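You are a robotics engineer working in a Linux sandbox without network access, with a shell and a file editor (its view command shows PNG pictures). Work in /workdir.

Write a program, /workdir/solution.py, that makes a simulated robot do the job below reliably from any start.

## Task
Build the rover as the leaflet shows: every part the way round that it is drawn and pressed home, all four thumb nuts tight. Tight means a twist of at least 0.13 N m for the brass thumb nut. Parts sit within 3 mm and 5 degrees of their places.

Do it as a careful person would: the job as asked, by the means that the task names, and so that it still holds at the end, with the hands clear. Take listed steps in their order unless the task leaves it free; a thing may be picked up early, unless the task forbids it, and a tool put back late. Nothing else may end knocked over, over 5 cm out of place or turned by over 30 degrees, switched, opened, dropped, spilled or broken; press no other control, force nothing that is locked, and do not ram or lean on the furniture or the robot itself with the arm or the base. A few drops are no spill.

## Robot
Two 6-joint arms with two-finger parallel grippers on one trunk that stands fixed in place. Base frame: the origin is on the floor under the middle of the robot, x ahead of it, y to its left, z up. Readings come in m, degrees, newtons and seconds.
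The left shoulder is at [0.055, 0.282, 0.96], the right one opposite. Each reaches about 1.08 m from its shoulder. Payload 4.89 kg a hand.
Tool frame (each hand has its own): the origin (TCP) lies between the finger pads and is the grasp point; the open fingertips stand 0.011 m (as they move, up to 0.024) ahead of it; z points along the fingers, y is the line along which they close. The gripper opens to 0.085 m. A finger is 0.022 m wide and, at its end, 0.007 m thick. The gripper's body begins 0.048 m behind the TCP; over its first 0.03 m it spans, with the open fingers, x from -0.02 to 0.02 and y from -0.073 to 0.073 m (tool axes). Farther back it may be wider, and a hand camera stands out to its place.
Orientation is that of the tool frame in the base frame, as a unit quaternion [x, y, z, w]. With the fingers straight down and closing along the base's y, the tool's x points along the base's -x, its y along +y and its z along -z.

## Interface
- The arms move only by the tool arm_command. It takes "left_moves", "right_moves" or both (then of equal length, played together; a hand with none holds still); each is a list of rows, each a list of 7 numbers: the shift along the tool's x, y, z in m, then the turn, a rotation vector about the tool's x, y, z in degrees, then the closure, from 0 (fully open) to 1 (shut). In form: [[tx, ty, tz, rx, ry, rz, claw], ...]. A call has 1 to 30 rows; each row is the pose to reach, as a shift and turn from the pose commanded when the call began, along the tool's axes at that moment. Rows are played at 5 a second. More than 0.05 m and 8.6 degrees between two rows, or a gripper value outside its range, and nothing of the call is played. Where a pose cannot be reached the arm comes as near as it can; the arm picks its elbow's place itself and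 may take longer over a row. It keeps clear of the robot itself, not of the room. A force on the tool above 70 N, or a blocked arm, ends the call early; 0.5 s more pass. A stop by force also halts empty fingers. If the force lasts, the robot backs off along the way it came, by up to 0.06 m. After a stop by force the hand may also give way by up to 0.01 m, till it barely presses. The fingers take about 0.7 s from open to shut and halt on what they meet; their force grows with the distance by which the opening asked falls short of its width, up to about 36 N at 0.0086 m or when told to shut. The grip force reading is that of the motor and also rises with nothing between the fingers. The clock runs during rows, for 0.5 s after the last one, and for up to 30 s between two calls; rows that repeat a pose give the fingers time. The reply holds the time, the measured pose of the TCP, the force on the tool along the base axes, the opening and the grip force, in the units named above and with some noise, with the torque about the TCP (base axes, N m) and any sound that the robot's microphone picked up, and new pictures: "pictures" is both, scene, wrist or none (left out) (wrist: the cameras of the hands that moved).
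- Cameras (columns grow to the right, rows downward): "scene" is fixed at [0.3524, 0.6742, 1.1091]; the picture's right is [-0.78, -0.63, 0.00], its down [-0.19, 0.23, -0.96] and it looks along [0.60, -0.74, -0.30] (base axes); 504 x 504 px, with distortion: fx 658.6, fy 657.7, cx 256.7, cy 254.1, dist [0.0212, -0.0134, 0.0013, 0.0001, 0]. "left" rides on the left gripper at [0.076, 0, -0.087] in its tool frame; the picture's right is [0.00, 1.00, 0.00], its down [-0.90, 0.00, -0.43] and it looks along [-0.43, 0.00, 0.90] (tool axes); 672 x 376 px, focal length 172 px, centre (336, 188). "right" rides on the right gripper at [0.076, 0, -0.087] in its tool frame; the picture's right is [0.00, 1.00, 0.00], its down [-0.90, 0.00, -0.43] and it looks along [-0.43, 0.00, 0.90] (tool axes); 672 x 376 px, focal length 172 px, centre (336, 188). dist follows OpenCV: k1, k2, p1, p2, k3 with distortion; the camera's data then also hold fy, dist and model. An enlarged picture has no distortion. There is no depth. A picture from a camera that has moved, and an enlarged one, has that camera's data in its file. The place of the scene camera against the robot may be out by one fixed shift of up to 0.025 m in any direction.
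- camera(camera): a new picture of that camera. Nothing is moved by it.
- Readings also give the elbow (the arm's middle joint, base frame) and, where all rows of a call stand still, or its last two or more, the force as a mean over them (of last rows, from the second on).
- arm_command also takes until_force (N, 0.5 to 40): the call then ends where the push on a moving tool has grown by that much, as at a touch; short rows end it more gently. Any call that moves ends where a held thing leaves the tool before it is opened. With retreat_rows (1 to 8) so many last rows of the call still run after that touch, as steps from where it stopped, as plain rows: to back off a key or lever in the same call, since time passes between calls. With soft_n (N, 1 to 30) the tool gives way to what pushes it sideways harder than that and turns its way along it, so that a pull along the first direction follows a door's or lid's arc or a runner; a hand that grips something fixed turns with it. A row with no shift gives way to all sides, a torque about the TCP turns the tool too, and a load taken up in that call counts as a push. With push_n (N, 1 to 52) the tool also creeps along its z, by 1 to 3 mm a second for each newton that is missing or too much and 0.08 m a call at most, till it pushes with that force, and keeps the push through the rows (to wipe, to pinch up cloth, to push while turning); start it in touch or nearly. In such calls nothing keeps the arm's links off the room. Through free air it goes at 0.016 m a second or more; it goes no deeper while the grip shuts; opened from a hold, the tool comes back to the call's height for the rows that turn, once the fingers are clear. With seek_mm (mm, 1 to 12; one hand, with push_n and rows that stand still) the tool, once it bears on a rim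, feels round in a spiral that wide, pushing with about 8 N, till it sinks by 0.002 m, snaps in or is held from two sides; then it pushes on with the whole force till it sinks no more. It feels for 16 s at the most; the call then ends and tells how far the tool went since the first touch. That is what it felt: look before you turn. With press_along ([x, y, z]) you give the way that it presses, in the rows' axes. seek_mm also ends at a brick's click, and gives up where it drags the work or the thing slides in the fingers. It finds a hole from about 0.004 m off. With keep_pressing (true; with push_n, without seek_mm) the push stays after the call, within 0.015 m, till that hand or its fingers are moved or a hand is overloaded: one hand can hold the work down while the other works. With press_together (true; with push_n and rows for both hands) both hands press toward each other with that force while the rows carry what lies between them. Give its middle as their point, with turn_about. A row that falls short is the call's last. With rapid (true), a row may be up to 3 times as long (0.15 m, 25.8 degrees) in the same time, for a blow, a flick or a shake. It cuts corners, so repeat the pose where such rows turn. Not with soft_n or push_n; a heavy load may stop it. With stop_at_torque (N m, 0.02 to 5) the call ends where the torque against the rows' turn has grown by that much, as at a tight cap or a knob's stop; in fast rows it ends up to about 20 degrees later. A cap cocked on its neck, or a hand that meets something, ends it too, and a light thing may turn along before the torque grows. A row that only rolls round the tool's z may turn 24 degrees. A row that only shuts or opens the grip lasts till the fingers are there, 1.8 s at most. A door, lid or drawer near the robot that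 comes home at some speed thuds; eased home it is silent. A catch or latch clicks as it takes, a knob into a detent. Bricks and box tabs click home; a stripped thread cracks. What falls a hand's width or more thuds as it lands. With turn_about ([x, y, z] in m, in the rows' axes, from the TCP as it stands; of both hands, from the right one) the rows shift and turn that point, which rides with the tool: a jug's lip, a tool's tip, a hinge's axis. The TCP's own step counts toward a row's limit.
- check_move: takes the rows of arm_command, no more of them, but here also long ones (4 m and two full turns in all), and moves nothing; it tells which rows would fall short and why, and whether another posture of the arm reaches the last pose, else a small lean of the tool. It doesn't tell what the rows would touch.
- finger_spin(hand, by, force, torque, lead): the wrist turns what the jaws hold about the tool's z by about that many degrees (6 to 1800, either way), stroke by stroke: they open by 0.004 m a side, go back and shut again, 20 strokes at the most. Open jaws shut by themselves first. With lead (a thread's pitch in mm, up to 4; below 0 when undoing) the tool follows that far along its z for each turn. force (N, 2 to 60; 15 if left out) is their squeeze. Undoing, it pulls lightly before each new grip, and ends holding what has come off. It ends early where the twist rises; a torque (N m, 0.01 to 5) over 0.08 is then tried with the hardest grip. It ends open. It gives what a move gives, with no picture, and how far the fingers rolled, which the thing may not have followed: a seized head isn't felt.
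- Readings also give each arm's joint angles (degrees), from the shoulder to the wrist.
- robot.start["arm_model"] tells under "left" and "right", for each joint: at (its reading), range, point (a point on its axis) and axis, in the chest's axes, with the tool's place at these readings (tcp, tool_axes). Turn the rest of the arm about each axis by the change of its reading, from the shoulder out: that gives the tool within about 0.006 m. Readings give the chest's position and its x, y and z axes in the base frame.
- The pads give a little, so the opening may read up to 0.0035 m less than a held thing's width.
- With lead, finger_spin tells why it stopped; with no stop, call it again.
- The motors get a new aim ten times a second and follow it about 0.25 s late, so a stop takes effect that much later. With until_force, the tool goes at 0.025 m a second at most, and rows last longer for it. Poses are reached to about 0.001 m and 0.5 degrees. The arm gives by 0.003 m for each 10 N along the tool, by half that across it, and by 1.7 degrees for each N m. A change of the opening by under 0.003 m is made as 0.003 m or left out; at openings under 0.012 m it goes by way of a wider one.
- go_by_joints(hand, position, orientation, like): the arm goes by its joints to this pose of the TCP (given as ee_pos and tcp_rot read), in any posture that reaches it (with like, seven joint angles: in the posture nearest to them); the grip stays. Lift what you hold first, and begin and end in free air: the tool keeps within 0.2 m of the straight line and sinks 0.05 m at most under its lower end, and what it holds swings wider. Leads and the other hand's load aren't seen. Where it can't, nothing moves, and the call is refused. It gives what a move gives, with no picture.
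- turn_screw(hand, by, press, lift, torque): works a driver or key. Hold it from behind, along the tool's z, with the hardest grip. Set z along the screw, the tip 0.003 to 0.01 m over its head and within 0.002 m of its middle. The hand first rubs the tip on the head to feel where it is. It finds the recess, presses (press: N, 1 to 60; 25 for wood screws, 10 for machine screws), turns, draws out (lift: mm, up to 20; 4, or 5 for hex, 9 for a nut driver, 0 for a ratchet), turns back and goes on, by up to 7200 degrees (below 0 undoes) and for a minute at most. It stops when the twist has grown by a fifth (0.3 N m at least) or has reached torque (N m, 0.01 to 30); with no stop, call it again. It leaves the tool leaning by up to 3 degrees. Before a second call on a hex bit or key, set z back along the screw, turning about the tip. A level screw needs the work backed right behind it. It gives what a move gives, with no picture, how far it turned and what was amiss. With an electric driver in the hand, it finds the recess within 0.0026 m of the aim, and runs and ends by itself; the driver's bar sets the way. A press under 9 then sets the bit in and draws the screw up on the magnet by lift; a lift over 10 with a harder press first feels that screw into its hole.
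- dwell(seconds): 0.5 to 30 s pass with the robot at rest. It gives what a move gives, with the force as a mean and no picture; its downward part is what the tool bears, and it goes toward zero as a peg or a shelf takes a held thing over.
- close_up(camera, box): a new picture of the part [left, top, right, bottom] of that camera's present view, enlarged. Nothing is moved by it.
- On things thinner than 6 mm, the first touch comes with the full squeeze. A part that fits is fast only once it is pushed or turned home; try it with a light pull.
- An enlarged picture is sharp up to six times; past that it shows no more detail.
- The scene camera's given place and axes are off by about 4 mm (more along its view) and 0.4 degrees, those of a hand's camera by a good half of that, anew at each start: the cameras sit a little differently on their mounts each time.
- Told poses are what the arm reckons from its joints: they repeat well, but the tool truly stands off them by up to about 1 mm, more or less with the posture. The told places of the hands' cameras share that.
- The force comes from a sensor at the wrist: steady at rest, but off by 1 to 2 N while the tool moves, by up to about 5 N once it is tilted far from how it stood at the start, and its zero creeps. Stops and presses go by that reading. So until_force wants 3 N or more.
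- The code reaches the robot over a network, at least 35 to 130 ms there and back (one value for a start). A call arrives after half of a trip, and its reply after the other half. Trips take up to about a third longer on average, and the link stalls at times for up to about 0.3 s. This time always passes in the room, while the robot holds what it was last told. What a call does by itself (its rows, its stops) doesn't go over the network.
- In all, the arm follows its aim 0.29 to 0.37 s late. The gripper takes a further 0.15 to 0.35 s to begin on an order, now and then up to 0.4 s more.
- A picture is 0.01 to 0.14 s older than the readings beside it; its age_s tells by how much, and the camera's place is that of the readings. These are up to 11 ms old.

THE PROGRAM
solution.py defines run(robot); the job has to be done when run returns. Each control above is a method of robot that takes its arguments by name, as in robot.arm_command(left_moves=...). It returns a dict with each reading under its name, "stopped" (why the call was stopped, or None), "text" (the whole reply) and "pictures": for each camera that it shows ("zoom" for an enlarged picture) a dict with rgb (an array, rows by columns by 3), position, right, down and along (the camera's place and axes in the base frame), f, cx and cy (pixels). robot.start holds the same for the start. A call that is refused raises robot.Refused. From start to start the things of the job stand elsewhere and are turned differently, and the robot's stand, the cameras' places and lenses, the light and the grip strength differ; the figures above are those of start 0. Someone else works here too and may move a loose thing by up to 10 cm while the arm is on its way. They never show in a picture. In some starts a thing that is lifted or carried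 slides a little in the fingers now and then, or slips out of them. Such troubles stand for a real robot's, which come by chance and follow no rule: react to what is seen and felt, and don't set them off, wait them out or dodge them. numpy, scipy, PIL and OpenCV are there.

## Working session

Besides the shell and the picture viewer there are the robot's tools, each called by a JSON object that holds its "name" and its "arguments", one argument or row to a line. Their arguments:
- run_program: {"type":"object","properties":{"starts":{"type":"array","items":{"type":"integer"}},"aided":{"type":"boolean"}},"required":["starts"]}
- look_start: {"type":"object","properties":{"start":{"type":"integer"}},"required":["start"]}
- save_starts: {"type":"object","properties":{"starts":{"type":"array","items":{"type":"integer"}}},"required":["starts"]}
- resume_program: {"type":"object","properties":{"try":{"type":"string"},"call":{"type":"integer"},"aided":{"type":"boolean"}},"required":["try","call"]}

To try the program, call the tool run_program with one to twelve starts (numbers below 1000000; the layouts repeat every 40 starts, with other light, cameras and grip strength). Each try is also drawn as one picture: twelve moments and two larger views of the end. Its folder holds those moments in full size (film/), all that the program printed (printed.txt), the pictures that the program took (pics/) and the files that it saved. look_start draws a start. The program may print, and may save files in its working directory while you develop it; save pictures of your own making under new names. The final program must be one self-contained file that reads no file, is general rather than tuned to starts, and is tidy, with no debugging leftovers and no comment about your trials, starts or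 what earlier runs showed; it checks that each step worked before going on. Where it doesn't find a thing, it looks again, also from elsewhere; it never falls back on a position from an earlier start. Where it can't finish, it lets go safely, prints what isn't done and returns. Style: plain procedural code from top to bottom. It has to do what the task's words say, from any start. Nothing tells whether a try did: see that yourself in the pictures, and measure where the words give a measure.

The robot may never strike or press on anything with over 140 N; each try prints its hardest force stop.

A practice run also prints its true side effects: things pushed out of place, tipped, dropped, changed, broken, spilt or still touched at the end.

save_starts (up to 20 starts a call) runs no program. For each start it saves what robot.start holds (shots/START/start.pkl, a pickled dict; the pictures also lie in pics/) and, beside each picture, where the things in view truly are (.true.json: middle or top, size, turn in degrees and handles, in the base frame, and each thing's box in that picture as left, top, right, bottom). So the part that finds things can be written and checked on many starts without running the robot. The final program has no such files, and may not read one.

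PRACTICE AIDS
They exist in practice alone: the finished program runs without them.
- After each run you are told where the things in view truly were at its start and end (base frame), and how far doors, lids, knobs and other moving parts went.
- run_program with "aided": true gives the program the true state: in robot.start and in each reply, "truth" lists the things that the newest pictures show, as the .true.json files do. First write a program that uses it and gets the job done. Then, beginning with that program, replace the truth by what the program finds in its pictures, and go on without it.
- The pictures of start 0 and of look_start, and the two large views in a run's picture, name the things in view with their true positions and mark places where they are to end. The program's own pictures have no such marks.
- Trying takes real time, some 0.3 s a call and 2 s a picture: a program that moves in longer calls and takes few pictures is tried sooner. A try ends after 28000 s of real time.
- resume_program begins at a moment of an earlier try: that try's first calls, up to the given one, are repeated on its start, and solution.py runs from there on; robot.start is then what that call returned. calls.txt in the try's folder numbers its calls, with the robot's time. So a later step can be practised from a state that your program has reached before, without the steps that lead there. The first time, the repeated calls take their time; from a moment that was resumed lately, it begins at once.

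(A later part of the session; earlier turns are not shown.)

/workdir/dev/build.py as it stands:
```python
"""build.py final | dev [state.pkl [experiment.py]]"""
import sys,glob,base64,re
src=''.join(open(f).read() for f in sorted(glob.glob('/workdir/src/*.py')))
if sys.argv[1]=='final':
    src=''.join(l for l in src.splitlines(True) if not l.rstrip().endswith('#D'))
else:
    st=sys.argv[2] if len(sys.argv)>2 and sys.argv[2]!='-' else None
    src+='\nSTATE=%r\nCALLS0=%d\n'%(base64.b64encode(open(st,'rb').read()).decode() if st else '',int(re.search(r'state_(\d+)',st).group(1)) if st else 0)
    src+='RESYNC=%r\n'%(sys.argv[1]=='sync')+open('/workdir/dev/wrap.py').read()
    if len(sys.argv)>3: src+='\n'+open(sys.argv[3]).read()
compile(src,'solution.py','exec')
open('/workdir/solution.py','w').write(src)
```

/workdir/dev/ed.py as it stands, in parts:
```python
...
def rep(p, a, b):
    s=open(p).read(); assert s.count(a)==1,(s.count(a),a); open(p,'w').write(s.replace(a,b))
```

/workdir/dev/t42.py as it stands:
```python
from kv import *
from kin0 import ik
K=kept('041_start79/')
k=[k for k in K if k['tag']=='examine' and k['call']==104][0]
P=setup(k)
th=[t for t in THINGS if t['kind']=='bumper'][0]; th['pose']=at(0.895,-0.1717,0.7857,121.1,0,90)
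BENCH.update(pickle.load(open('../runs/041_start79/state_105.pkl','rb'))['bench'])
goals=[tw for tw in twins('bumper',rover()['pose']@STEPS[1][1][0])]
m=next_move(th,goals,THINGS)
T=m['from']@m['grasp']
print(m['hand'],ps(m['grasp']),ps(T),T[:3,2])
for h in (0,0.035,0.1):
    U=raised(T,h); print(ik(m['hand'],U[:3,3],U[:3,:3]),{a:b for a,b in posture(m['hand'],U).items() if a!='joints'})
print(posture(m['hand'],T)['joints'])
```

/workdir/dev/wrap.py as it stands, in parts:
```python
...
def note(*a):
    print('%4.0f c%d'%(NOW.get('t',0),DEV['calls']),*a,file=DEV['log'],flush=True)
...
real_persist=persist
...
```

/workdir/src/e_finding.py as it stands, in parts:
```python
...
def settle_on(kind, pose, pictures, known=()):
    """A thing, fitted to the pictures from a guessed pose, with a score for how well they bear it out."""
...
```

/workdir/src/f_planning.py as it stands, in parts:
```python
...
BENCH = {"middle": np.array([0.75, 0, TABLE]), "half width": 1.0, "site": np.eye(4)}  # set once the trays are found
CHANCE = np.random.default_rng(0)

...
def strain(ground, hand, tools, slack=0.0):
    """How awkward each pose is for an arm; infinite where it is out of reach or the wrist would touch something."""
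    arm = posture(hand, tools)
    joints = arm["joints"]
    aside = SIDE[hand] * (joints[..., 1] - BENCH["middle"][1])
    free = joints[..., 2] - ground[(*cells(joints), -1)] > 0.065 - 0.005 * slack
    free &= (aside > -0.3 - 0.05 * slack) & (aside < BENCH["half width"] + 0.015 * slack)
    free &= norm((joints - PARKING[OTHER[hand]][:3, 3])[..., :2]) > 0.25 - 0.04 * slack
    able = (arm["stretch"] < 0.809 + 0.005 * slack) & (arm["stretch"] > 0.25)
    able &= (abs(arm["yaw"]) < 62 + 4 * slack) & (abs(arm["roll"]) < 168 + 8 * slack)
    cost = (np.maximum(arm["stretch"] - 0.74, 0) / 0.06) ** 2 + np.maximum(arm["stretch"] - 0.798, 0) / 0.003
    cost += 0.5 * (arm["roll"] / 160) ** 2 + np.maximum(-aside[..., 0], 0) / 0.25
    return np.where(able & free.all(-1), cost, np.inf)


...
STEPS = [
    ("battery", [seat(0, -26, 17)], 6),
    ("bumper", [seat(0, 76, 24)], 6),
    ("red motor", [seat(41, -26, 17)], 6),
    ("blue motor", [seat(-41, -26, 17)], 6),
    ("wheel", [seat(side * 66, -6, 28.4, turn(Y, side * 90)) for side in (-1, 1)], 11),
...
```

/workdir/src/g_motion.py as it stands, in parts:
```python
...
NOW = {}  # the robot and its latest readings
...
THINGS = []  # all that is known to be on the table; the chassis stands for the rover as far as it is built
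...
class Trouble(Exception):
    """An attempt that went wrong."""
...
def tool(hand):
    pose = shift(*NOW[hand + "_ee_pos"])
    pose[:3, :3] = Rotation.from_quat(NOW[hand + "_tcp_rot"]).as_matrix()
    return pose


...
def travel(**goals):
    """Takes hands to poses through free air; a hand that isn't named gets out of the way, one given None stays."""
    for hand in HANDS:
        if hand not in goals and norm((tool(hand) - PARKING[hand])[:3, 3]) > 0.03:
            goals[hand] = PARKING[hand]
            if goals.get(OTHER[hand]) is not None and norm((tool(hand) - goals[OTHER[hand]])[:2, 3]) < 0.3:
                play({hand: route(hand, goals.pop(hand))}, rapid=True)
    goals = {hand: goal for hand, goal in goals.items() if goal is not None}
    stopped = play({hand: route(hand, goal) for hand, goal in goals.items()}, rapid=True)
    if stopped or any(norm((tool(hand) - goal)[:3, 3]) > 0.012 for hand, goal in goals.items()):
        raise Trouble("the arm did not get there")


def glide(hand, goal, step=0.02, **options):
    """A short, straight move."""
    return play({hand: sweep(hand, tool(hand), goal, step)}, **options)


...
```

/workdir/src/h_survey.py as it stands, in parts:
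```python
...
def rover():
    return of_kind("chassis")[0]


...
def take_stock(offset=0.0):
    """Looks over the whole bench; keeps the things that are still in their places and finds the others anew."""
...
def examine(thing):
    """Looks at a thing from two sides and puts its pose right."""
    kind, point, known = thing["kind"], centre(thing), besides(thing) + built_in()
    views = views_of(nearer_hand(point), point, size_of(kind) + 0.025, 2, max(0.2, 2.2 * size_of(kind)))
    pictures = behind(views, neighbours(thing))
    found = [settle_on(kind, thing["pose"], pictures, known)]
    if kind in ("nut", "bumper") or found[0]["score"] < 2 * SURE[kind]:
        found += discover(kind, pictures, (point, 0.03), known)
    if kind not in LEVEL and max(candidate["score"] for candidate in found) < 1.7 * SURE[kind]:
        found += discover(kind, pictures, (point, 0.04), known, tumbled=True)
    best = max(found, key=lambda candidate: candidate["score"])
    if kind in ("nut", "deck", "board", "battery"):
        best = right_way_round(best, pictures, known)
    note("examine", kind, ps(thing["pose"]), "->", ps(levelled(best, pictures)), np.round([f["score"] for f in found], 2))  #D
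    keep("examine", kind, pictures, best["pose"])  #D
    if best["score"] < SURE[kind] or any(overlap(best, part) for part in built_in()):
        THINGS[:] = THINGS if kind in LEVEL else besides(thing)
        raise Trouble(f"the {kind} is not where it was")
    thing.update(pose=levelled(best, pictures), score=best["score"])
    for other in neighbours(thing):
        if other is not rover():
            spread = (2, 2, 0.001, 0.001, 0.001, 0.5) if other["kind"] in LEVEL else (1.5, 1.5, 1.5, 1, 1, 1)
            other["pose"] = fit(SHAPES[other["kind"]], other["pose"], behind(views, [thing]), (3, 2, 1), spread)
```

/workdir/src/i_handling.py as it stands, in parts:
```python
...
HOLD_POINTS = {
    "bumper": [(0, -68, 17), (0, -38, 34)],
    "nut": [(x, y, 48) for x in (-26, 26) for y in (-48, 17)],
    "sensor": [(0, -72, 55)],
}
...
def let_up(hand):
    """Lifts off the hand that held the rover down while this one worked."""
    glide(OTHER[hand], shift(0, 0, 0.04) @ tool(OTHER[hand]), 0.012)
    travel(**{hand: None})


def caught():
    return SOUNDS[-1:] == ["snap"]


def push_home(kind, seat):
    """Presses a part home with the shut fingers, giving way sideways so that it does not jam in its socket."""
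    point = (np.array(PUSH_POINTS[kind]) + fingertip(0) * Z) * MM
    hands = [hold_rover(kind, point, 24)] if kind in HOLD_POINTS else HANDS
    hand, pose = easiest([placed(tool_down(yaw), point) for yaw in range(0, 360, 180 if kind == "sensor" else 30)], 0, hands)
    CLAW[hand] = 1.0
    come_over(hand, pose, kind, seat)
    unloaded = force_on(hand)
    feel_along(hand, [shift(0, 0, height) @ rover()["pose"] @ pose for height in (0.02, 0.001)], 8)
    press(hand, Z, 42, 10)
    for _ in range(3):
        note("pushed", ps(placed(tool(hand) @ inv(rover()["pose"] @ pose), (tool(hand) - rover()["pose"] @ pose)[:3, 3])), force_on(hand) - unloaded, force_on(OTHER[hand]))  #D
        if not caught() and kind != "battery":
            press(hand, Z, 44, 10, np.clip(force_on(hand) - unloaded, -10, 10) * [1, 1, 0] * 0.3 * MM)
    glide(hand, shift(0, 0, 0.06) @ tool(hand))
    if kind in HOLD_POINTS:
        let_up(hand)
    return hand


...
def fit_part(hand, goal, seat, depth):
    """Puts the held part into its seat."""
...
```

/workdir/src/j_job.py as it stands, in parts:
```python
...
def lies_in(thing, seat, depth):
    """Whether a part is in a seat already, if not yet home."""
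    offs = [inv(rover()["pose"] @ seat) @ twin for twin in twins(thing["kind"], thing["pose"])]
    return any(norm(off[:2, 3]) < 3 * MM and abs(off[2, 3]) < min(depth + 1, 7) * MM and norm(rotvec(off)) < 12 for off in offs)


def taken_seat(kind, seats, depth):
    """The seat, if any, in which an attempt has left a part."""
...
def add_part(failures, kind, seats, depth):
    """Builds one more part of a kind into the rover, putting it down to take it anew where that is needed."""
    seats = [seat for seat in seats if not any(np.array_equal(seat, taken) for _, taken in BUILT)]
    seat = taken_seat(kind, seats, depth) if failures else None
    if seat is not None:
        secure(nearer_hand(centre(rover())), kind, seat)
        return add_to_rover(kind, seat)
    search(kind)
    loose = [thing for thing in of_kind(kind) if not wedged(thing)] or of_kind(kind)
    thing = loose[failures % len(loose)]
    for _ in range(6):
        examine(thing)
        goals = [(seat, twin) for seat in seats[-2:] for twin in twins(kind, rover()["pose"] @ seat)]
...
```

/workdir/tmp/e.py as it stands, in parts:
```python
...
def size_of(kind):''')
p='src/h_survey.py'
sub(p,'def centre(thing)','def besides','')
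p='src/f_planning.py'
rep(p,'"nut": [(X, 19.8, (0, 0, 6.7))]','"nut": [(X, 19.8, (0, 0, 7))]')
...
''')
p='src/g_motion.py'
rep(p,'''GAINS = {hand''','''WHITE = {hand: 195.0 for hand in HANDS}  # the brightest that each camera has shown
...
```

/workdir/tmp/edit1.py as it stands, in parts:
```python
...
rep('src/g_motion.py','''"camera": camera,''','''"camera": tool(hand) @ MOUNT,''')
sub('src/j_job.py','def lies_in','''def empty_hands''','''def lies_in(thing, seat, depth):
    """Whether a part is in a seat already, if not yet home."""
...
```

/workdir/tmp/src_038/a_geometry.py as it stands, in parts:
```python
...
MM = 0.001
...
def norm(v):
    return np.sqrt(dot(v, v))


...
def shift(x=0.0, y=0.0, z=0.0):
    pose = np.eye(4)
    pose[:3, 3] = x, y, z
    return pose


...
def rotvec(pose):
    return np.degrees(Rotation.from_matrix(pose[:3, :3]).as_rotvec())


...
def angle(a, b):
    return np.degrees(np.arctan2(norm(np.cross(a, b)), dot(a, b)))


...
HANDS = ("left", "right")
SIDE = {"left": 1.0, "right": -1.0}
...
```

```bash
cd /workdir; cp -r src tmp/src_041; python - <<'E'
import sys; sys.path.insert(0,'dev')
from ed import *
rep('src/h_survey.py','''    best = max(found, key=lambda candidate: candidate["score"])
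    if kind in ("nut", "deck", "board", "battery"):
''','''    best = max(found, key=lambda candidate: candidate["score"])
    if kind == "bumper":  # its long edges fit anywhere along them
        slid = [settle_on(kind, best["pose"] @ shift(x * MM), pictures, known) for x in (-28, -14, 14, 28)]
        best = max([best, *slid], key=lambda candidate: candidate["score"])
    if kind in ("nut", "deck", "board", "battery"):
''')
rep('src/i_handling.py','''    glide(hand, shift(0, 0, 0.06) @ tool(hand))
    if kind in HOLD_POINTS:
        let_up(hand)
    return hand
''','''    proud = (tool(hand) - rover()["pose"] @ pose)[2, 3]
    glide(hand, shift(0, 0, 0.06) @ tool(hand))
    if kind in HOLD_POINTS:
        let_up(hand)
    if proud > 3.5 * MM and not caught():
        THINGS.append({"kind": kind, "pose": shift(0, 0, proud) @ rover()["pose"] @ seat, "score": 1.0})
        raise Trouble(f"the {kind} rests on the rim of its socket")
    return hand
''')
rep('src/j_job.py','''    return any(norm(off[:2, 3]) < 3 * MM and abs(off[2, 3]) < min(depth + 1, 7) * MM and norm(rotvec(off)) < 12 for off in offs)
''','''    out = 6 if thing["kind"] == "nut" else 7 if thing["kind"] == "deck" else min(depth - 2.5, 7)
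    return any(norm(off[:2, 3]) < 3 * MM and abs(off[2, 3]) < out * MM and norm(rotvec(off)) < 12 for off in offs)
''')
rep('src/f_planning.py','''    able &= (abs(arm["yaw"]) < 62 + 4 * slack) & (abs(arm["roll"]) < 168 + 8 * slack)
''','''    able &= (abs(arm["yaw"]) < 62 + 4 * slack) & (abs(arm["roll"]) < 168 + 8 * slack)
    able &= (SIDE[hand] * arm["yaw"] < 51 + 2 * slack) | (abs(arm["roll"]) < 30)  # else the gripper meets the forearm
    for pose in UNREACHED[hand]:
        able &= (abs(tools - pose)[..., :3, :] > [0.15, 0.15, 0.15, 0.05]).any((-1, -2))
''')
rep('src/f_planning.py','''CHANCE = np''','''UNREACHED = {hand: [] for hand in HANDS}  # poses that an arm has fallen short of
CHANCE = np''')
rep('src/g_motion.py','''    if stopped or any(norm((tool(hand) - goal)[:3, 3]) > 0.012 for hand, goal in goals.items()):
        raise Trouble("the arm did not get there")
''','''    short = [hand for hand, goal in goals.items() if norm((tool(hand) - goal)[:3, 3]) > 0.012]
    for hand in short:
        if not stopped and angle(goals[hand][:3, 2], -Z) > 20:
            UNREACHED[hand].append(goals[hand])
    if stopped or short:
        raise Trouble("the arm did not get there")
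''')
E
grep -n "would meet" runs/041_start79/log.txt | head -1; python - <<'E'
import re
print(open('/workdir/runs/041_start79/calls.txt').read().split('\n')[104][:300])
E
cat dev/p1.py dev/t32.py
```

```text
52: 172 c105   >  {'right_moves': 18, 'rapid': True} F[-1.2, 0.4, -1.3] T[-0.19, -0.16, 0.07] o29.3 right hand out of reach, approached as far as the arm can: row 15 (row 15: the arm would meet the robot's body; short by 0.0 m and 5.0 degrees)
105 171.9 s arm_command
from core import *
import core
LAST=[]
core.note=lambda *a:LAST.extend(a)
BASE=list(SHAPES['chassis'])
def clear(W,m):
    BENCH['site']=m['to']; s=''
    for t in [t for t in W if in_the_way(t,m['to'])]:
        o=[x for x in W if x is not t]; pl,cc=resting_places(t,o,ground_of(o)); mm=next_move(t,pl,W,cc) if pl else None
        s+=' [%s %s]'%(t['kind'],'%.0f'%mm['cost'] if mm else 'NONE')
        if mm: t['pose']=mm['to']
    return s
def sim(i,say=True):
    SHAPES['chassis']=list(BASE); corners_of.cache_clear()
    W=pickle.load(open(f'../tmp/w{i}.pkl','rb'))['things']; ch=[t for t in W if t['kind']=='chassis'][0]; t0=time.time()
    BENCH.update({'middle':np.mean([t['pose'][:3,3] for t in W if 'tray' in t['kind']],0),'half width':0.6})
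    for t in W:
        if t['kind'] not in LEVEL and t['kind']!='deck':
            f=floor_at(W,t['pose'][:3,3]); d=f-foot(t['kind'],t['pose'])
            if abs(d)<.004 or d>0: t['pose']=shift(0,0,d)@t['pose']
    BENCH['site']=np.eye(4); G,c=building_sites(ch,W,1.2); m=next_move(ch,G,W,c); s='%d: site %.1f '%(i,c[0])
    if m is None: s+='CHASSIS STUCK'
    else:
        s+='%s%.1f %s y%.0f'%(m['hand'][0],m['cost'],np.round(m['to'][:2,3]*1e3),heading(m['to'][:,1]))+' w%d'%m['width']+clear(W,m); ch['pose']=m['to']
    for kind,seats,_ in STEPS:
        seats=list(seats); s+=' |'+kind[:3]
        for t in [t for t in W if t['kind']==kind]:
            for k in range(5):
                goals=[(j,p) for j,st in list(enumerate(seats))[-2:] for p in twins(kind,ch['pose']@st)]
                m=next_move(t,[p for j,p in goals],W)
                if m is None: s+=' NONE'; j=0; break
                tl=lambda P:angle((P@m['grasp'])[:3,2],-Z)
                s+=' %s%.0f'%(m['hand'][0].upper(),m['cost'])+('(%.0f/%.0f)'%(tl(m['from']),tl(m['to'])) if max(tl(m['from']),tl(m['to']))>12 else '')+('' if m['goal'] is not None else '>')
                if m['goal'] is None:
                    c=apply(m['to'],middle_of(kind)); s+='<e%.0f%s d%.0f>'%(1e3*(c[0]-BENCH['middle'][0]+0.172),'T' if floor_at(W,c)>TABLE else '',1e3*norm(c-centre(t)))
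                t['pose']=m['to']
                if m['goal'] is not None: j=goals[m['goal']][0]; break
            else: s+=' LOOP'; j=0
            W[:]=[x for x in W if x is not t]; SHAPES['chassis']+=moved(SHAPES[kind],seats.pop(j)); corners_of.cache_clear()
    print(s,'%.0fs'%(time.time()-t0),flush=True)
if __name__=='__main__':
    t0=time.time(); print({k:len(grasps_for(k)[0]) for k in GRIPS},time.time()-t0,[len(p) for p in gripper_points(20,2.5)])
    for i in sys.argv[1:]: sim(int(i))
import re,sys,numpy as np
L=open(sys.argv[1]).read().splitlines()
R=[(int(e),t=='T',int(d)) for l in L for e,t,d in re.findall(r'<e(-?\d+)(T?) d(\d+)>',l)]; R=np.array(R)
print(len(L),'layouts; regrasps',len(R),'bare & <90mm from edge',((R[:,0]<90)&(R[:,1]==0)).sum(),'tray',R[:,1].sum(),'mean edge',R[:,0].mean(),'mean dist',R[:,2].mean(),'NONE',[l.split(':')[0] for l in L if re.search('NONE|LOOP|STUCK',l)])
```

```bash
cd /workdir; python - <<'E'
import sys; sys.path.insert(0,'dev')
from ed import *
rep('src/g_motion.py','''        if not stopped and angle(goals''','''        if angle(goals''')
E
cd dev; ls -t ../tmp/*.txt | head -5; (python p1.py $(seq 0 2 39) > ../tmp/pa.txt & python p1.py $(seq 1 2 39) > ../tmp/pb.txt; wait); cat ../tmp/pa.txt ../tmp/pb.txt | grep site | sort -n > ../tmp/p_042.txt; python t32.py ../tmp/p_042.txt; python t42.py; cut -c1-400 ../tmp/p_042.txt | sed -e 's/<e[^>]*>//g' | awk '{s=$1; for(i=2;i<=NF;i++) if($i ~ /^\|/ ) k=$i; else if($i ~ />|NONE|LOOP/) s=s" "k":"$i; print s}'
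```

```text
../tmp/o0.txt
../tmp/o1.txt
../tmp/new.txt
../tmp/b1.txt
../tmp/b0.txt
40 layouts; regrasps 108 bare & <90mm from edge 1 tray 37 mean edge 187.1851851851852 mean dist 197.7037037037037 NONE ['25', '31', '35']
right [39.7  0.  19.7] [-180.    0.  135.] [ 884.8 -154.8  825.4] [ 121.1    0.  -135. ] [ 0.37 -0.61 -0.71]
(array([  20.07,   63.79,   51.95,  126.57,  133.95, -105.41]), np.float64(0.734985518942546)) {'stretch': np.float64(0.734985518942546), 'yaw': np.float64(-43.950728737248745), 'roll': np.float64(-105.4144800197693)}
(array([  20.07,   61.32,   51.41,  123.56,  133.95, -105.41]), np.float64(0.7366609236096993)) {'stretch': np.float64(0.7366609236096993), 'yaw': np.float64(-43.950728737248745), 'roll': np.float64(-105.4144800197693)}
(array([  20.07,   57.5 ,   48.93,  117.26,  133.95, -105.41]), np.float64(0.7441426569983295)) {'stretch': np.float64(0.7441426569983295), 'yaw': np.float64(-43.950728737248745), 'roll': np.float64(-105.4144800197693)}
[[ 0.8  -0.01  1.  ]
 [ 0.7  -0.04  0.98]
 [ 0.75 -0.16  0.98]]
0: |bum:R25(31/60)> |nut:R14(16/15)> |nut:R18(7/15)>
1: |bum:R32> |bum:R19(30/60)> |nut:R13> |sen:R17(13/15)> |lam:R17>
2: |nut:R13(15/15)> |nut:R18(24/60)>
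3: |nut:R14(12/15)> |sen:L22(44/45)> |lam:R20(15/0)>
4: |nut:R13(14/15)> |nut:R14(12/15)>
5: |nut:R12(16/15)> |sen:R16(17/15)>
6: |nut:R15(13/15)>
7: |blu:R18> |nut:R14> |nut:R13(11/15)> |sen:L26(44/45)>
8: |bum:R19(31/60)> |sen:R17>
9: |bum:R20(45/45)> |sen:R17> |lam:R18>
10: |bum:R19(45/45)> |lam:R20(9/30)>
11: |sen:R17(15/15)>
12: |bum:R21(45/45)> |nut:R16(13/45)> |nut:R15(15/15)> |boa:R14(11/15)>
13: |nut:R14(20/15)> |sen:R17> |lam:R17>
14: |bum:R20(42/45)> |nut:R13(15/15)> |nut:R28(15/15)> |nut:L17(30/30)> |lam:R20(30/0)>
15: |bum:R21(44/45)> |lam:R23(40/45)>
16: |nut:R12(6/15)>
17: |bum:R20(45/45)> |nut:R13> |lam:R19(11/15)>
18: |bum:R20(42/45)> |nut:R14(21/15)>
19: |bum:R20(44/45)> |nut:R17(29/30)>
20: |bum:R19(28/60)> |nut:R18(14/15)> |sen:R22(29/0)>
21: |bum:R19(30/60)> |nut:R12(14/15)> |nut:R14(18/15)> |sen:R16(12/15)> |lam:R17>
22: |bum:R21(47/45)> |sen:R16(15/0)>
23: |nut:R14> |lam:R20>
24: |bum:R21(30/60)> |sen:R17>
25: |nut:R15(15/15)> |nut:R17(44/45)> |nut:L16(16/15)> |sen:NONE
26: |bum:R21(47/45)> |nut:R13> |nut:R15> |sen:R35(44/45)> |sen:R20(15/15)>
27: |sen:R17> |lam:R16(10/15)>
28: |sen:R17> |lam:R18(15/0)>
29:
30: |bum:R21(42/45)> |nut:R18(45/45)> |sen:R37(44/60)> |sen:R22(45/45)>
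31: |bum:NONE |sen:R16(14/15)> |lam:R19(15/0)>
32: |bum:R20(45/45)> |sen:L17(16/15)> |lam:R20(30/15)>
33: |bum:R19(43/45)> |dec:L15(21/30)> |nut:R13(15/15)> |sen:R20(29/30)> |lam:R19>
34: |bum:R19(45/45)>
35: |bum:R33> |bum:R19(30/60)> |nut:R14(16/15)> |nut:R16(31/30)> |sen:NONE
36: |nut:R16(14/15)> |sen:R18>
37: |bum:R21(29/60)> |sen:L17(26/0)>
38: |nut:R12> |sen:R17(17/30)>
39: |bum:R20(30/60)> |nut:R15(30/30)> |nut:R17(26/30)> |sen:R20(15/15)> |lam:R17>
```

```bash
cd /workdir; grep -l NONE tmp/*.txt | head; python dev/t32.py tmp/new.txt; grep -E "^(25|31|35):" tmp/new.txt | cut -c1-600; echo; grep -E "^(25|31|35):" tmp/p_042.txt | cut -c1-600; grep -h -E "rough" runs/0[34]*/log.txt | head; grep -l rough runs/0[34]*/log.txt
```

```text
tmp/b1.txt
tmp/base.txt
tmp/new.txt
tmp/p1a.txt
tmp/p_042.txt
tmp/p_a.txt
tmp/p_even.txt
tmp/p_odd.txt
tmp/pb.txt
40 layouts; regrasps 110 bare & <90mm from edge 1 tray 35 mean edge 187.72727272727272 mean dist 195.28181818181818 NONE ['25', '31']
25: site 4.2 l7.9 [783.  91.] y75 w32 |bat L4 |bum R5(11/15) |red L4 |blu R4 |whe L3 R4(15/15) |spa L3 L2 R8(28/60) L3(13/15) |dec L3 |nut R15(15/15)><e172 d82> R4 R3 R17(44/45)><e302 d191> R4 L16(16/15)><e182T d567> L2 |boa R2 |sen NONE |lam R8(34/60) 12s
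31: site 3.3 l6.9 [733.  22.] y-30 w32 [blue motor 5] |bat L6 |bum NONE |red R5(15/15) |blu R4(15/15) |whe L3 R3 |spa L2 L2 L2 L3 |dec L2 |nut R2 R5(27/0) R2 R3 |boa R4(12/15) |sen R16(14/15)><e272 d28> L6(45/45) |lam R19(15/0)><e232 d74> R6(60/30) 19s
35: site 4.7 l9.9 [809. -18.] y90 w78 [nut 5] |bat L5 |bum R33><e232 d276> R19(30/60)><e232 d35> R7(60/30) |red L4(16/15) |blu R4 |whe L3 R4(15/15) |spa L2 L3 L3(15/15) L4(15/15) |dec L5(24/30) |nut R2 R3 R14(16/15)><e152 d225> R2 R16(31/30)><e62T d213> R4 |boa R3 |sen R42(60/60)><e242 d318> R16><e242 d0> R6(45/45) |lam R7(50/45) 17s

25: site 4.2 l7.9 [783.  91.] y75 w32 |bat L4 |bum R5(11/15) |red L4 |blu R4 |whe L3 R4(15/15) |spa L3 L2 R8(28/60) L3(13/15) |dec L3 |nut R15(15/15)><e172 d82> R4 R3 R17(44/45)><e302 d191> R4 L16(16/15)><e182T d567> L2 |boa R2 |sen NONE |lam R8(34/60) 14s
31: site 3.3 l6.9 [733.  22.] y-30 w32 [blue motor 5] |bat L6 |bum NONE |red R5(15/15) |blu R4(15/15) |whe L3 R3 |spa L2 L2 L2 L3 |dec L2 |nut R2 R5(27/0) R2 R3 |boa R4(12/15) |sen R16(14/15)><e272 d28> L6(45/45) |lam R19(15/0)><e152 d38> R6(60/30) 15s
35: site 4.7 l9.9 [809. -18.] y90 w78 [nut 5] |bat L5 |bum R33><e232 d276> R19(30/60)><e232 d35> R7(45/45) |red L4(16/15) |blu R4 |whe L3 R4(15/15) |spa L2 L3 L3(15/15) L4(15/15) |dec L5(24/30) |nut R2 R3 R14(16/15)><e152 d225> R2 R16(31/30)><e62T d213> R4 |boa R3 |sen NONE |lam R7(50/45) 17s
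1302 c722 rough right 20 7.214994836773645 [-15.    2.  -15.3] [176.2  -2.3 -35.9]
1320 c727 TROUBLE the nut cannot be brought to its seat from where it lay
1634 c872 rough right 20 3.2357652770138863 [ -0.   -0.1 -16.2] [169.7  -0.    0. ]
1655 c877 TROUBLE the nut cannot be brought to its seat from where it lay
1689 c916 rough right 20 3.2032583200316895 [  0.   -0.1 -16.2] [-166.3    0.     0. ]
1703 c921 TROUBLE the nut cannot be brought to its seat from where it lay
1739 c960 rough right 20 3.4090363847840788 [  0.1  -0.1 -16.2] [-150.6    0.     0. ]
1754 c965 TROUBLE the nut cannot be brought to its seat from where it lay
1998 c1097 rough right 20 4.671437612991948 [-17.7 -25.8  15.6] [-171.3  -86.   165. ]
2014 c1102 TROUBLE the sensor cannot be brought to its seat from where it lay
runs/030_start65/log.txt
runs/030_start67/log.txt
runs/030_start71/log.txt
runs/032_start120/log.txt
runs/032_start75/log.txt
```

```bash
cd /workdir; cat > dev/x10.py <<'E'
def experiment(hand,goal,seat,depth):
    try:
        fit_part(hand,goal,seat,depth); note('fitted at once'); return
    except Trouble as t: note('TROUBLE',t)
    def step(f,*a): 
        if not f: take_stock()
        return add_part(f+1,*a)
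    real_persist(step,*STEPS[1])
    travel()
E
python dev/build.py dev runs/041_start51/state_141.pkl dev/x10.py
```

```text
(no output)
```

{"name": "resume_program", "arguments": {
  "try": "041_start51",
  "call": 141
}}

```text
start 51: the program ran to its end; ended at 382 s after 144 calls; force stops 0; side effects: none; picture: runs/043_start51/film.png
truly, at the start (base frame, m): rover chassis middle [0.82, 0.087, 0.767], turned -46.0 degrees; orange nine volt battery middle [0.817, 0.354, 0.753], turned 168.0 degrees; white spacer middle [0.766, 0.243, 0.759], turned -30.0 degrees; white spacer middle [0.785, 0.271, 0.759], turned 23.0 degrees; white spacer middle [0.637, 0.281, 0.754], turned 177.0 degrees; white spacer middle [0.797, 0.219, 0.754], turned -66.0 degrees; teal deck middle [0.935, 0.408, 0.759], turned -102.0 degrees; red-ended gear motor middle [0.707, 0.262, 0.756], turned -90.0 degrees; rover wheel middle [0.707, 0.318, 0.773], turned -88.0 degrees; blue-ended gear motor middle [0.732, -0.113, 0.756], turned -92.0 degrees; rover wheel middle [0.73, -0.169, 0.773], turned -92.0 degrees; red bumper middle [0.814, -0.15, 0.756], turned -92.0 degrees; brass thumb nut middle [0.889, -0.098, 0.751], turned 57.0 degrees; brass thumb nut middle [0.906, -0.174, 0.75], turned -72.0 degrees; brass thumb nut middle [0.882, -0.237, 0.75], turned 169.0 degrees; brass thumb nut middle [0.821, -0.272, 0.75], turned -152.0 degrees
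truly, at the end (base frame, m): rover chassis middle [0.737, 0.031, 0.767], turned 179.0 degrees; orange nine volt battery middle [0.736, 0.006, 0.765], turned 179.0 degrees; white spacer middle [0.766, 0.243, 0.759], turned -30.0 degrees; white spacer middle [0.785, 0.271, 0.759], turned 23.0 degrees; white spacer middle [0.637, 0.281, 0.754], turned 177.0 degrees; white spacer middle [0.797, 0.219, 0.754], turned -66.0 degrees; teal deck middle [0.935, 0.408, 0.759], turned -102.0 degrees; red-ended gear motor middle [0.707, 0.262, 0.756], turned -90.0 degrees; rover wheel middle [0.707, 0.318, 0.773], turned -89.0 degrees; blue-ended gear motor middle [0.732, -0.113, 0.756], turned -92.0 degrees; rover wheel middle [0.73, -0.169, 0.773], turned -92.0 degrees; red bumper middle [0.738, 0.107, 0.767], turned 179.0 degrees; brass thumb nut middle [0.889, -0.098, 0.751], turned 57.0 degrees; brass thumb nut middle [0.906, -0.174, 0.75], turned -72.0 degrees; brass thumb nut middle [0.882, -0.237, 0.75], turned 169.0 degrees; brass thumb nut middle [0.821, -0.272, 0.75], turned -152.0 degrees
Mishap: the bumper rests on the rim of its socket
```

```bash
cd /workdir; cut -c1-200 runs/043_start51/log.txt
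```

```text
 206 c143 hold bumper [0.2 0.1 0.1] [-0.   0.  -0.3] 0.49 slid [8.4 0.1 2.5] [0.  0.  1.2] 0.77
 206 c144 rover [736.1  31.3 740.5] [-0.2 -0.1 -0.2] 0.52
 208 c146 hold bumper [ 0.1  0.  -0.1] [0.  0.  0.2] 0.76 slid [ 1.3  0.  -1.3] [0.  0.  0.3] 0.77
 208 c147 rover [736.   31.5 740.4] [-0.2 -0.1 -0.1] 0.55
 208 c147 lined up [ 0.89 -0.02 11.38]
 211 c148   >  {'right_moves': 5, 'until_force': 12} F[-0.3, 1.8, 4.6] T[-0.01, 0.09, -0.02] o14.8 
 211 c148 went in [0.12 0.62 1.3 ] [-0.3, 1.8, 4.6]
 211 c148 pressed [0.12 0.62 1.3 ] [-0.3, 1.8, 4.6]
 214 c151 rover [736.3  30.2 739.9] [-0.9 -0.1 -0.1] 0.60
 214 c151 steadying right room 96 tilt 44 [25.03  3.24]
 219 c153   >  {'right_moves': 5, 'until_force': 5} F[1.4, -0.5, 3.5] T[-0.21, 0.13, 0.06] o0.0 stopped in row 5
 221 c154   >  {'right_moves': 6, 'push_n': 24, 'keep_pressing': True} F[-3.6, -1.1, 22.9] T[0.01, 0.38, 0.09] o0.0 
 221 c154 holding [ 0.3 -0.2  5.6] [-0.1  0.9  0.1]
 221 c154 easiest left 0.9166666666666666 2.5573951983160543
 224 c156 rover [735.7  30.2 739.3] [-0.8  0.1 -0.1] 0.51
 227 c157   >  {'left_moves': 7, 'until_force': 8} F[2.5, 0.8, 1.8] T[-0.14, 0.15, 0.02] o0.0 stopped in row 7
 229 c158   >  {'left_moves': 10, 'push_n': 42} F[-10.1, 3.5, 41.2] T[0.02, 0.81, 0.03] o0.0 
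 229 c158 pushed [ 0.6 -0.   5.5] [-0.3  0.   0.6] [-10.9   2.4  41.4] [-1.3 -0.2 22.9]
 232 c159   >  {'left_moves': 10, 'push_n': 44} F[-2.2, 1.7, 43.9] T[0.02, 0.67, 0.01] o0.0 
 232 c159 pushed [0.6 0.1 5.5] [-0.3  0.   0. ] [-3.   0.6 44.1] [-1.6 -0.6 23. ]
 235 c160   >  {'left_moves': 10, 'push_n': 44} F[1.3, 0.7, 44.9] T[-0.01, 0.56, 0.0] o0.0 
 235 c160 pushed [0.6 0.2 5.5] [-0.3 -0.2 -0.2] [ 0.5 -0.4 45.1] [-1.4 -0.6 23.1]
 237 c161   >  {'left_moves': 10, 'push_n': 44} F[1.3, 0.9, 45.1] T[-0.05, 0.56, 0.01] o0.0 
 243 c164 TROUBLE the bumper rests on the rim of its socket
 250 c191 rover in stock [736.3  32.4 740. ] [-0.2 -0.  -0. ] [0.32 0.35]
 250 c191 stock tan 43 lea 34 whi 35 cha 100 dec 47 whe 65 whe 44 red 52 blu 47 nut 52 nut 47 nut 57 nut 40 spa 42 spa 39 spa 38 sen 32 boa 27 bum 79 | doubtful lam 28 spa 31 lam 28 lam 19 spa 32
 266 c196 examine spacer [637.5 280.3 755. ] [15.3 -0.  -1.5] -> [636.8 280.8 753.2] [ 3.2 -0.  -0. ] [0.45 0.45 0.45]
 272 c200 examine lamp [ 791.  -208.8  754.3] [ 121.    81.9 -110.6] -> [ 790.8 -209.5  753.8] [ 174.3   84.9 -162.9] [0.47 0.47]
 279 c205 in seat? bumper [-2.9 -0.   3.2] [0.5 2.1 9. ] 0.78
 279 c206 rover [735.2  30.9 739.6] [-0.2 -0.  -0.1] 0.53
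 279 c206 steadying right room 96 tilt 44 [25.06  3.28]
 288 c209   >  {'right_moves': 5, 'until_force': 5} F[0.9, -1.2, 2.8] T[-0.16, 0.07, 0.0] o0.0 stopped in row 5
 290 c210   >  {'right_moves': 6, 'push_n': 24, 'keep_pressing': True} F[-4.8, -1.2, 24.7] T[0.04, 0.34, 0.0] o0.0 
 290 c210 holding [-1.1  0.2  5.7] [-0.2  0.4  0.2]
 290 c210 easiest left 0.9166666666666666 2.5530044798640716
 292 c212 rover [735.5  30.2 739.2] [-0.2  0.1 -0.1] 0.51
 295 c213   >  {'left_moves': 7, 'until_force': 8} F[1.1, 1.2, 0.4] T[-0.18, 0.19, 0.02] o0.0 stopped in row 7
 297 c214   >  {'left_moves': 10, 'push_n': 42} F[-8.1, 4.8, 41.4] T[0.03, 0.77, 0.0] o0.0 
 297 c214 pushed [0.5 0.1 5.6] [ 0.  -0.1  0.1] [-9.3  3.9 42. ] [-2.2 -1.1 22.5]
 300 c215   >  {'left_moves': 10, 'push_n': 44} F[-3.1, 2.4, 44.1] T[-0.05, 0.71, -0.01] o0.0 
 300 c215 pushed [0.6 0.3 5.6] [ 0.1 -0.3 -0.3] [-4.3  1.5 44.7] [-2.2 -0.7 25. ]
 303 c216   >  {'left_moves': 10, 'push_n': 44} F[0.3, 1.3, 43.0] T[-0.08, 0.61, 0.0] o0.0 
 303 c216 pushed [0.6 0.4 5.7] [ 0.1 -0.4 -0.5] [-0.9  0.4 43.6] [-2.6 -0.8 25.1]
 305 c217   >  {'left_moves': 10, 'push_n': 44} F[2.2, 2.4, 44.7] T[-0.02, 0.6, 0.01] o0.0 
 312 c220 TROUBLE the bumper rests on the rim of its socket
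 312 c220 === MARK trouble cpu 15 real 439
 320 c247 rover in stock [736.3  31.6 740. ] [ 0.1 -0.  -0. ] [0.34 0.37]
 320 c247 stock tan 43 lea 34 whi 35 cha 100 dec 55 whe 57 whe 47 red 56 blu 47 nut 45 nut 45 nut 49 nut 48 spa 47 spa 44 spa 43 sen 43 boa 28 spa 37 lam 31 bum 80 | doubtful
 333 c252 in seat? bumper [-2.6 -0.5  4.2] [ 0.9 -2.4  5.8] 0.74
 337 c256 examine bumper [731.2 104.1 765.2] [ 0.2 -3.3  8.9] -> [732.1 106.1 768.6] [ 1.3 -4.1  5.1] [0.76 0.47]
 337 c256 plan left 2.8 1 tilts [7, 0] [-0.   0.  26.9] [-180.    0.  180.]
 341 c258 pick bumper left width 15 29 last look [ 0.5 -0.5 -0.1] [-0.  0.  0.] 0.79
 344 c259   >  {'left_moves': 8, 'until_force': 6} F[0.7, 0.2, -0.8] T[-0.05, 0.15, 0.01] o28.7 
 345 c260 gripped [0.3 0.1 0.2] [ 0.1 -0.2 -0.3] 15.6
 346 c261 === MARK held cpu 21 real 497
 348 c263 hold bumper [ 0.4 -0.3  0.1] [-0.  -0.   0.9] 0.69 slid [ 1.  -0.1 -1. ] [ 0.2 -0.   2.4] 0.75
 348 c264 rover [735.   30.1 739.5] [-0.2  0.  -0. ] 0.52
 350 c266 hold bumper [ 0.4 -0.3  0.1] [-0.  -0.1  1. ] 0.73 slid [ 0.3 -0.3  0.3] [-0.  -0.1  1.2] 0.74
 350 c267 rover [735.1  29.9 739.6] [-0.1  0.  -0.1] 0.53
 350 c267 lined up [-0.51 -0.03 11.21]
 353 c268   >  {'left_moves': 5, 'until_force': 12} F[-0.1, 2.8, 4.6] T[-0.31, 0.26, -0.01] o15.1 
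 353 c268 went in [1.35 0.14 1.71] [-0.1, 2.8, 4.6]
 353 c268 pressed [1.35 0.14 1.71] [-0.1, 2.8, 4.6]
 356 c271 rover [735.3  30.8 739.6] [-0.9  0.  -0. ] 0.58
 356 c271 steadying right room 96 tilt 44 [25.03  3.29]
 363 c274   >  {'right_moves': 5, 'until_force': 5} F[0.6, -1.9, 3.4] T[-0.11, 0.1, 0.03] o0.0 stopped in row 5
 365 c275   >  {'right_moves': 6, 'push_n': 24, 'keep_pressing': True} F[-3.1, -3.2, 22.8] T[0.02, 0.33, 0.05] o0.0 
 365 c275 holding [0.3 0.  5.9] [-0.   0.6 -0.2]
 365 c275 easiest left 0.9166666666666666 2.5555379221956045
 368 c277 rover [735.8  30.7 739.1] [-0.9  0.1 -0.1] 0.50
 370 c278   >  {'left_moves': 7, 'until_force': 8} F[-0.2, 0.4, 2.3] T[-0.09, 0.09, 0.02] o0.0 
 373 c279   >  {'left_moves': 10, 'push_n': 42} F[-10.3, 4.8, 41.0] T[0.07, 0.41, -0.02] o0.0 heard: snap
 373 c279 pushed [0.5 0.3 1.2] [-0.1  0.2 -0.2] [-11.    4.2  41.9] [-0.9 -2.7 24.2]
 373 c279 pushed [0.5 0.3 1.2] [-0.1  0.2 -0.2] [-11.    4.2  41.9] [-0.9 -2.7 24.2]
 373 c279 pushed [0.5 0.3 1.2] [-0.1  0.2 -0.2] [-11.    4.2  41.9] [-0.9 -2.7 24.2]
 379 c283 rover [736.3  30.7 739.4] [-1.   0.1 -0.1] 0.52
 379 c284 seated [ 0.2 -0.4 -1. ] [ 0.1 -2.4 -0.7] 0.74 ['snap']
 382 c285 END cpu 24 real 556
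```

```bash
cd /workdir; python - <<'E'
import sys; sys.path.insert(0,'dev')
from ed import *
rep('src/j_job.py','''    out = 6 if thing["kind"] == "nut" else 7 if thing["kind"] == "deck" else min(depth - 2.5, 7)
    return any(norm(off[:2, 3]) < 3 * MM and abs(off[2, 3]) < out * MM and norm(rotvec(off)) < 12 for off in offs)
''','''    return any(norm(off[:2, 3]) < 3 * MM and abs(off[2, 3]) < min(depth + 1, 7) * MM and norm(rotvec(off)) < 12 for off in offs)
''')
rep('src/j_job.py','''    seat = taken_seat(kind, seats, depth) if failures else None
''','''    seat = taken_seat(kind, seats, depth) if failures and not NOW.pop("on the rim", False) else None
''')
rep('src/i_handling.py','''        raise Trouble(f"the {kind} rests on''','''        NOW["on the rim"] = True
        raise Trouble(f"the {kind} rests on''')
E
python dev/build.py dev; cp -r src tmp/src_044
```

```text
(no output)
```

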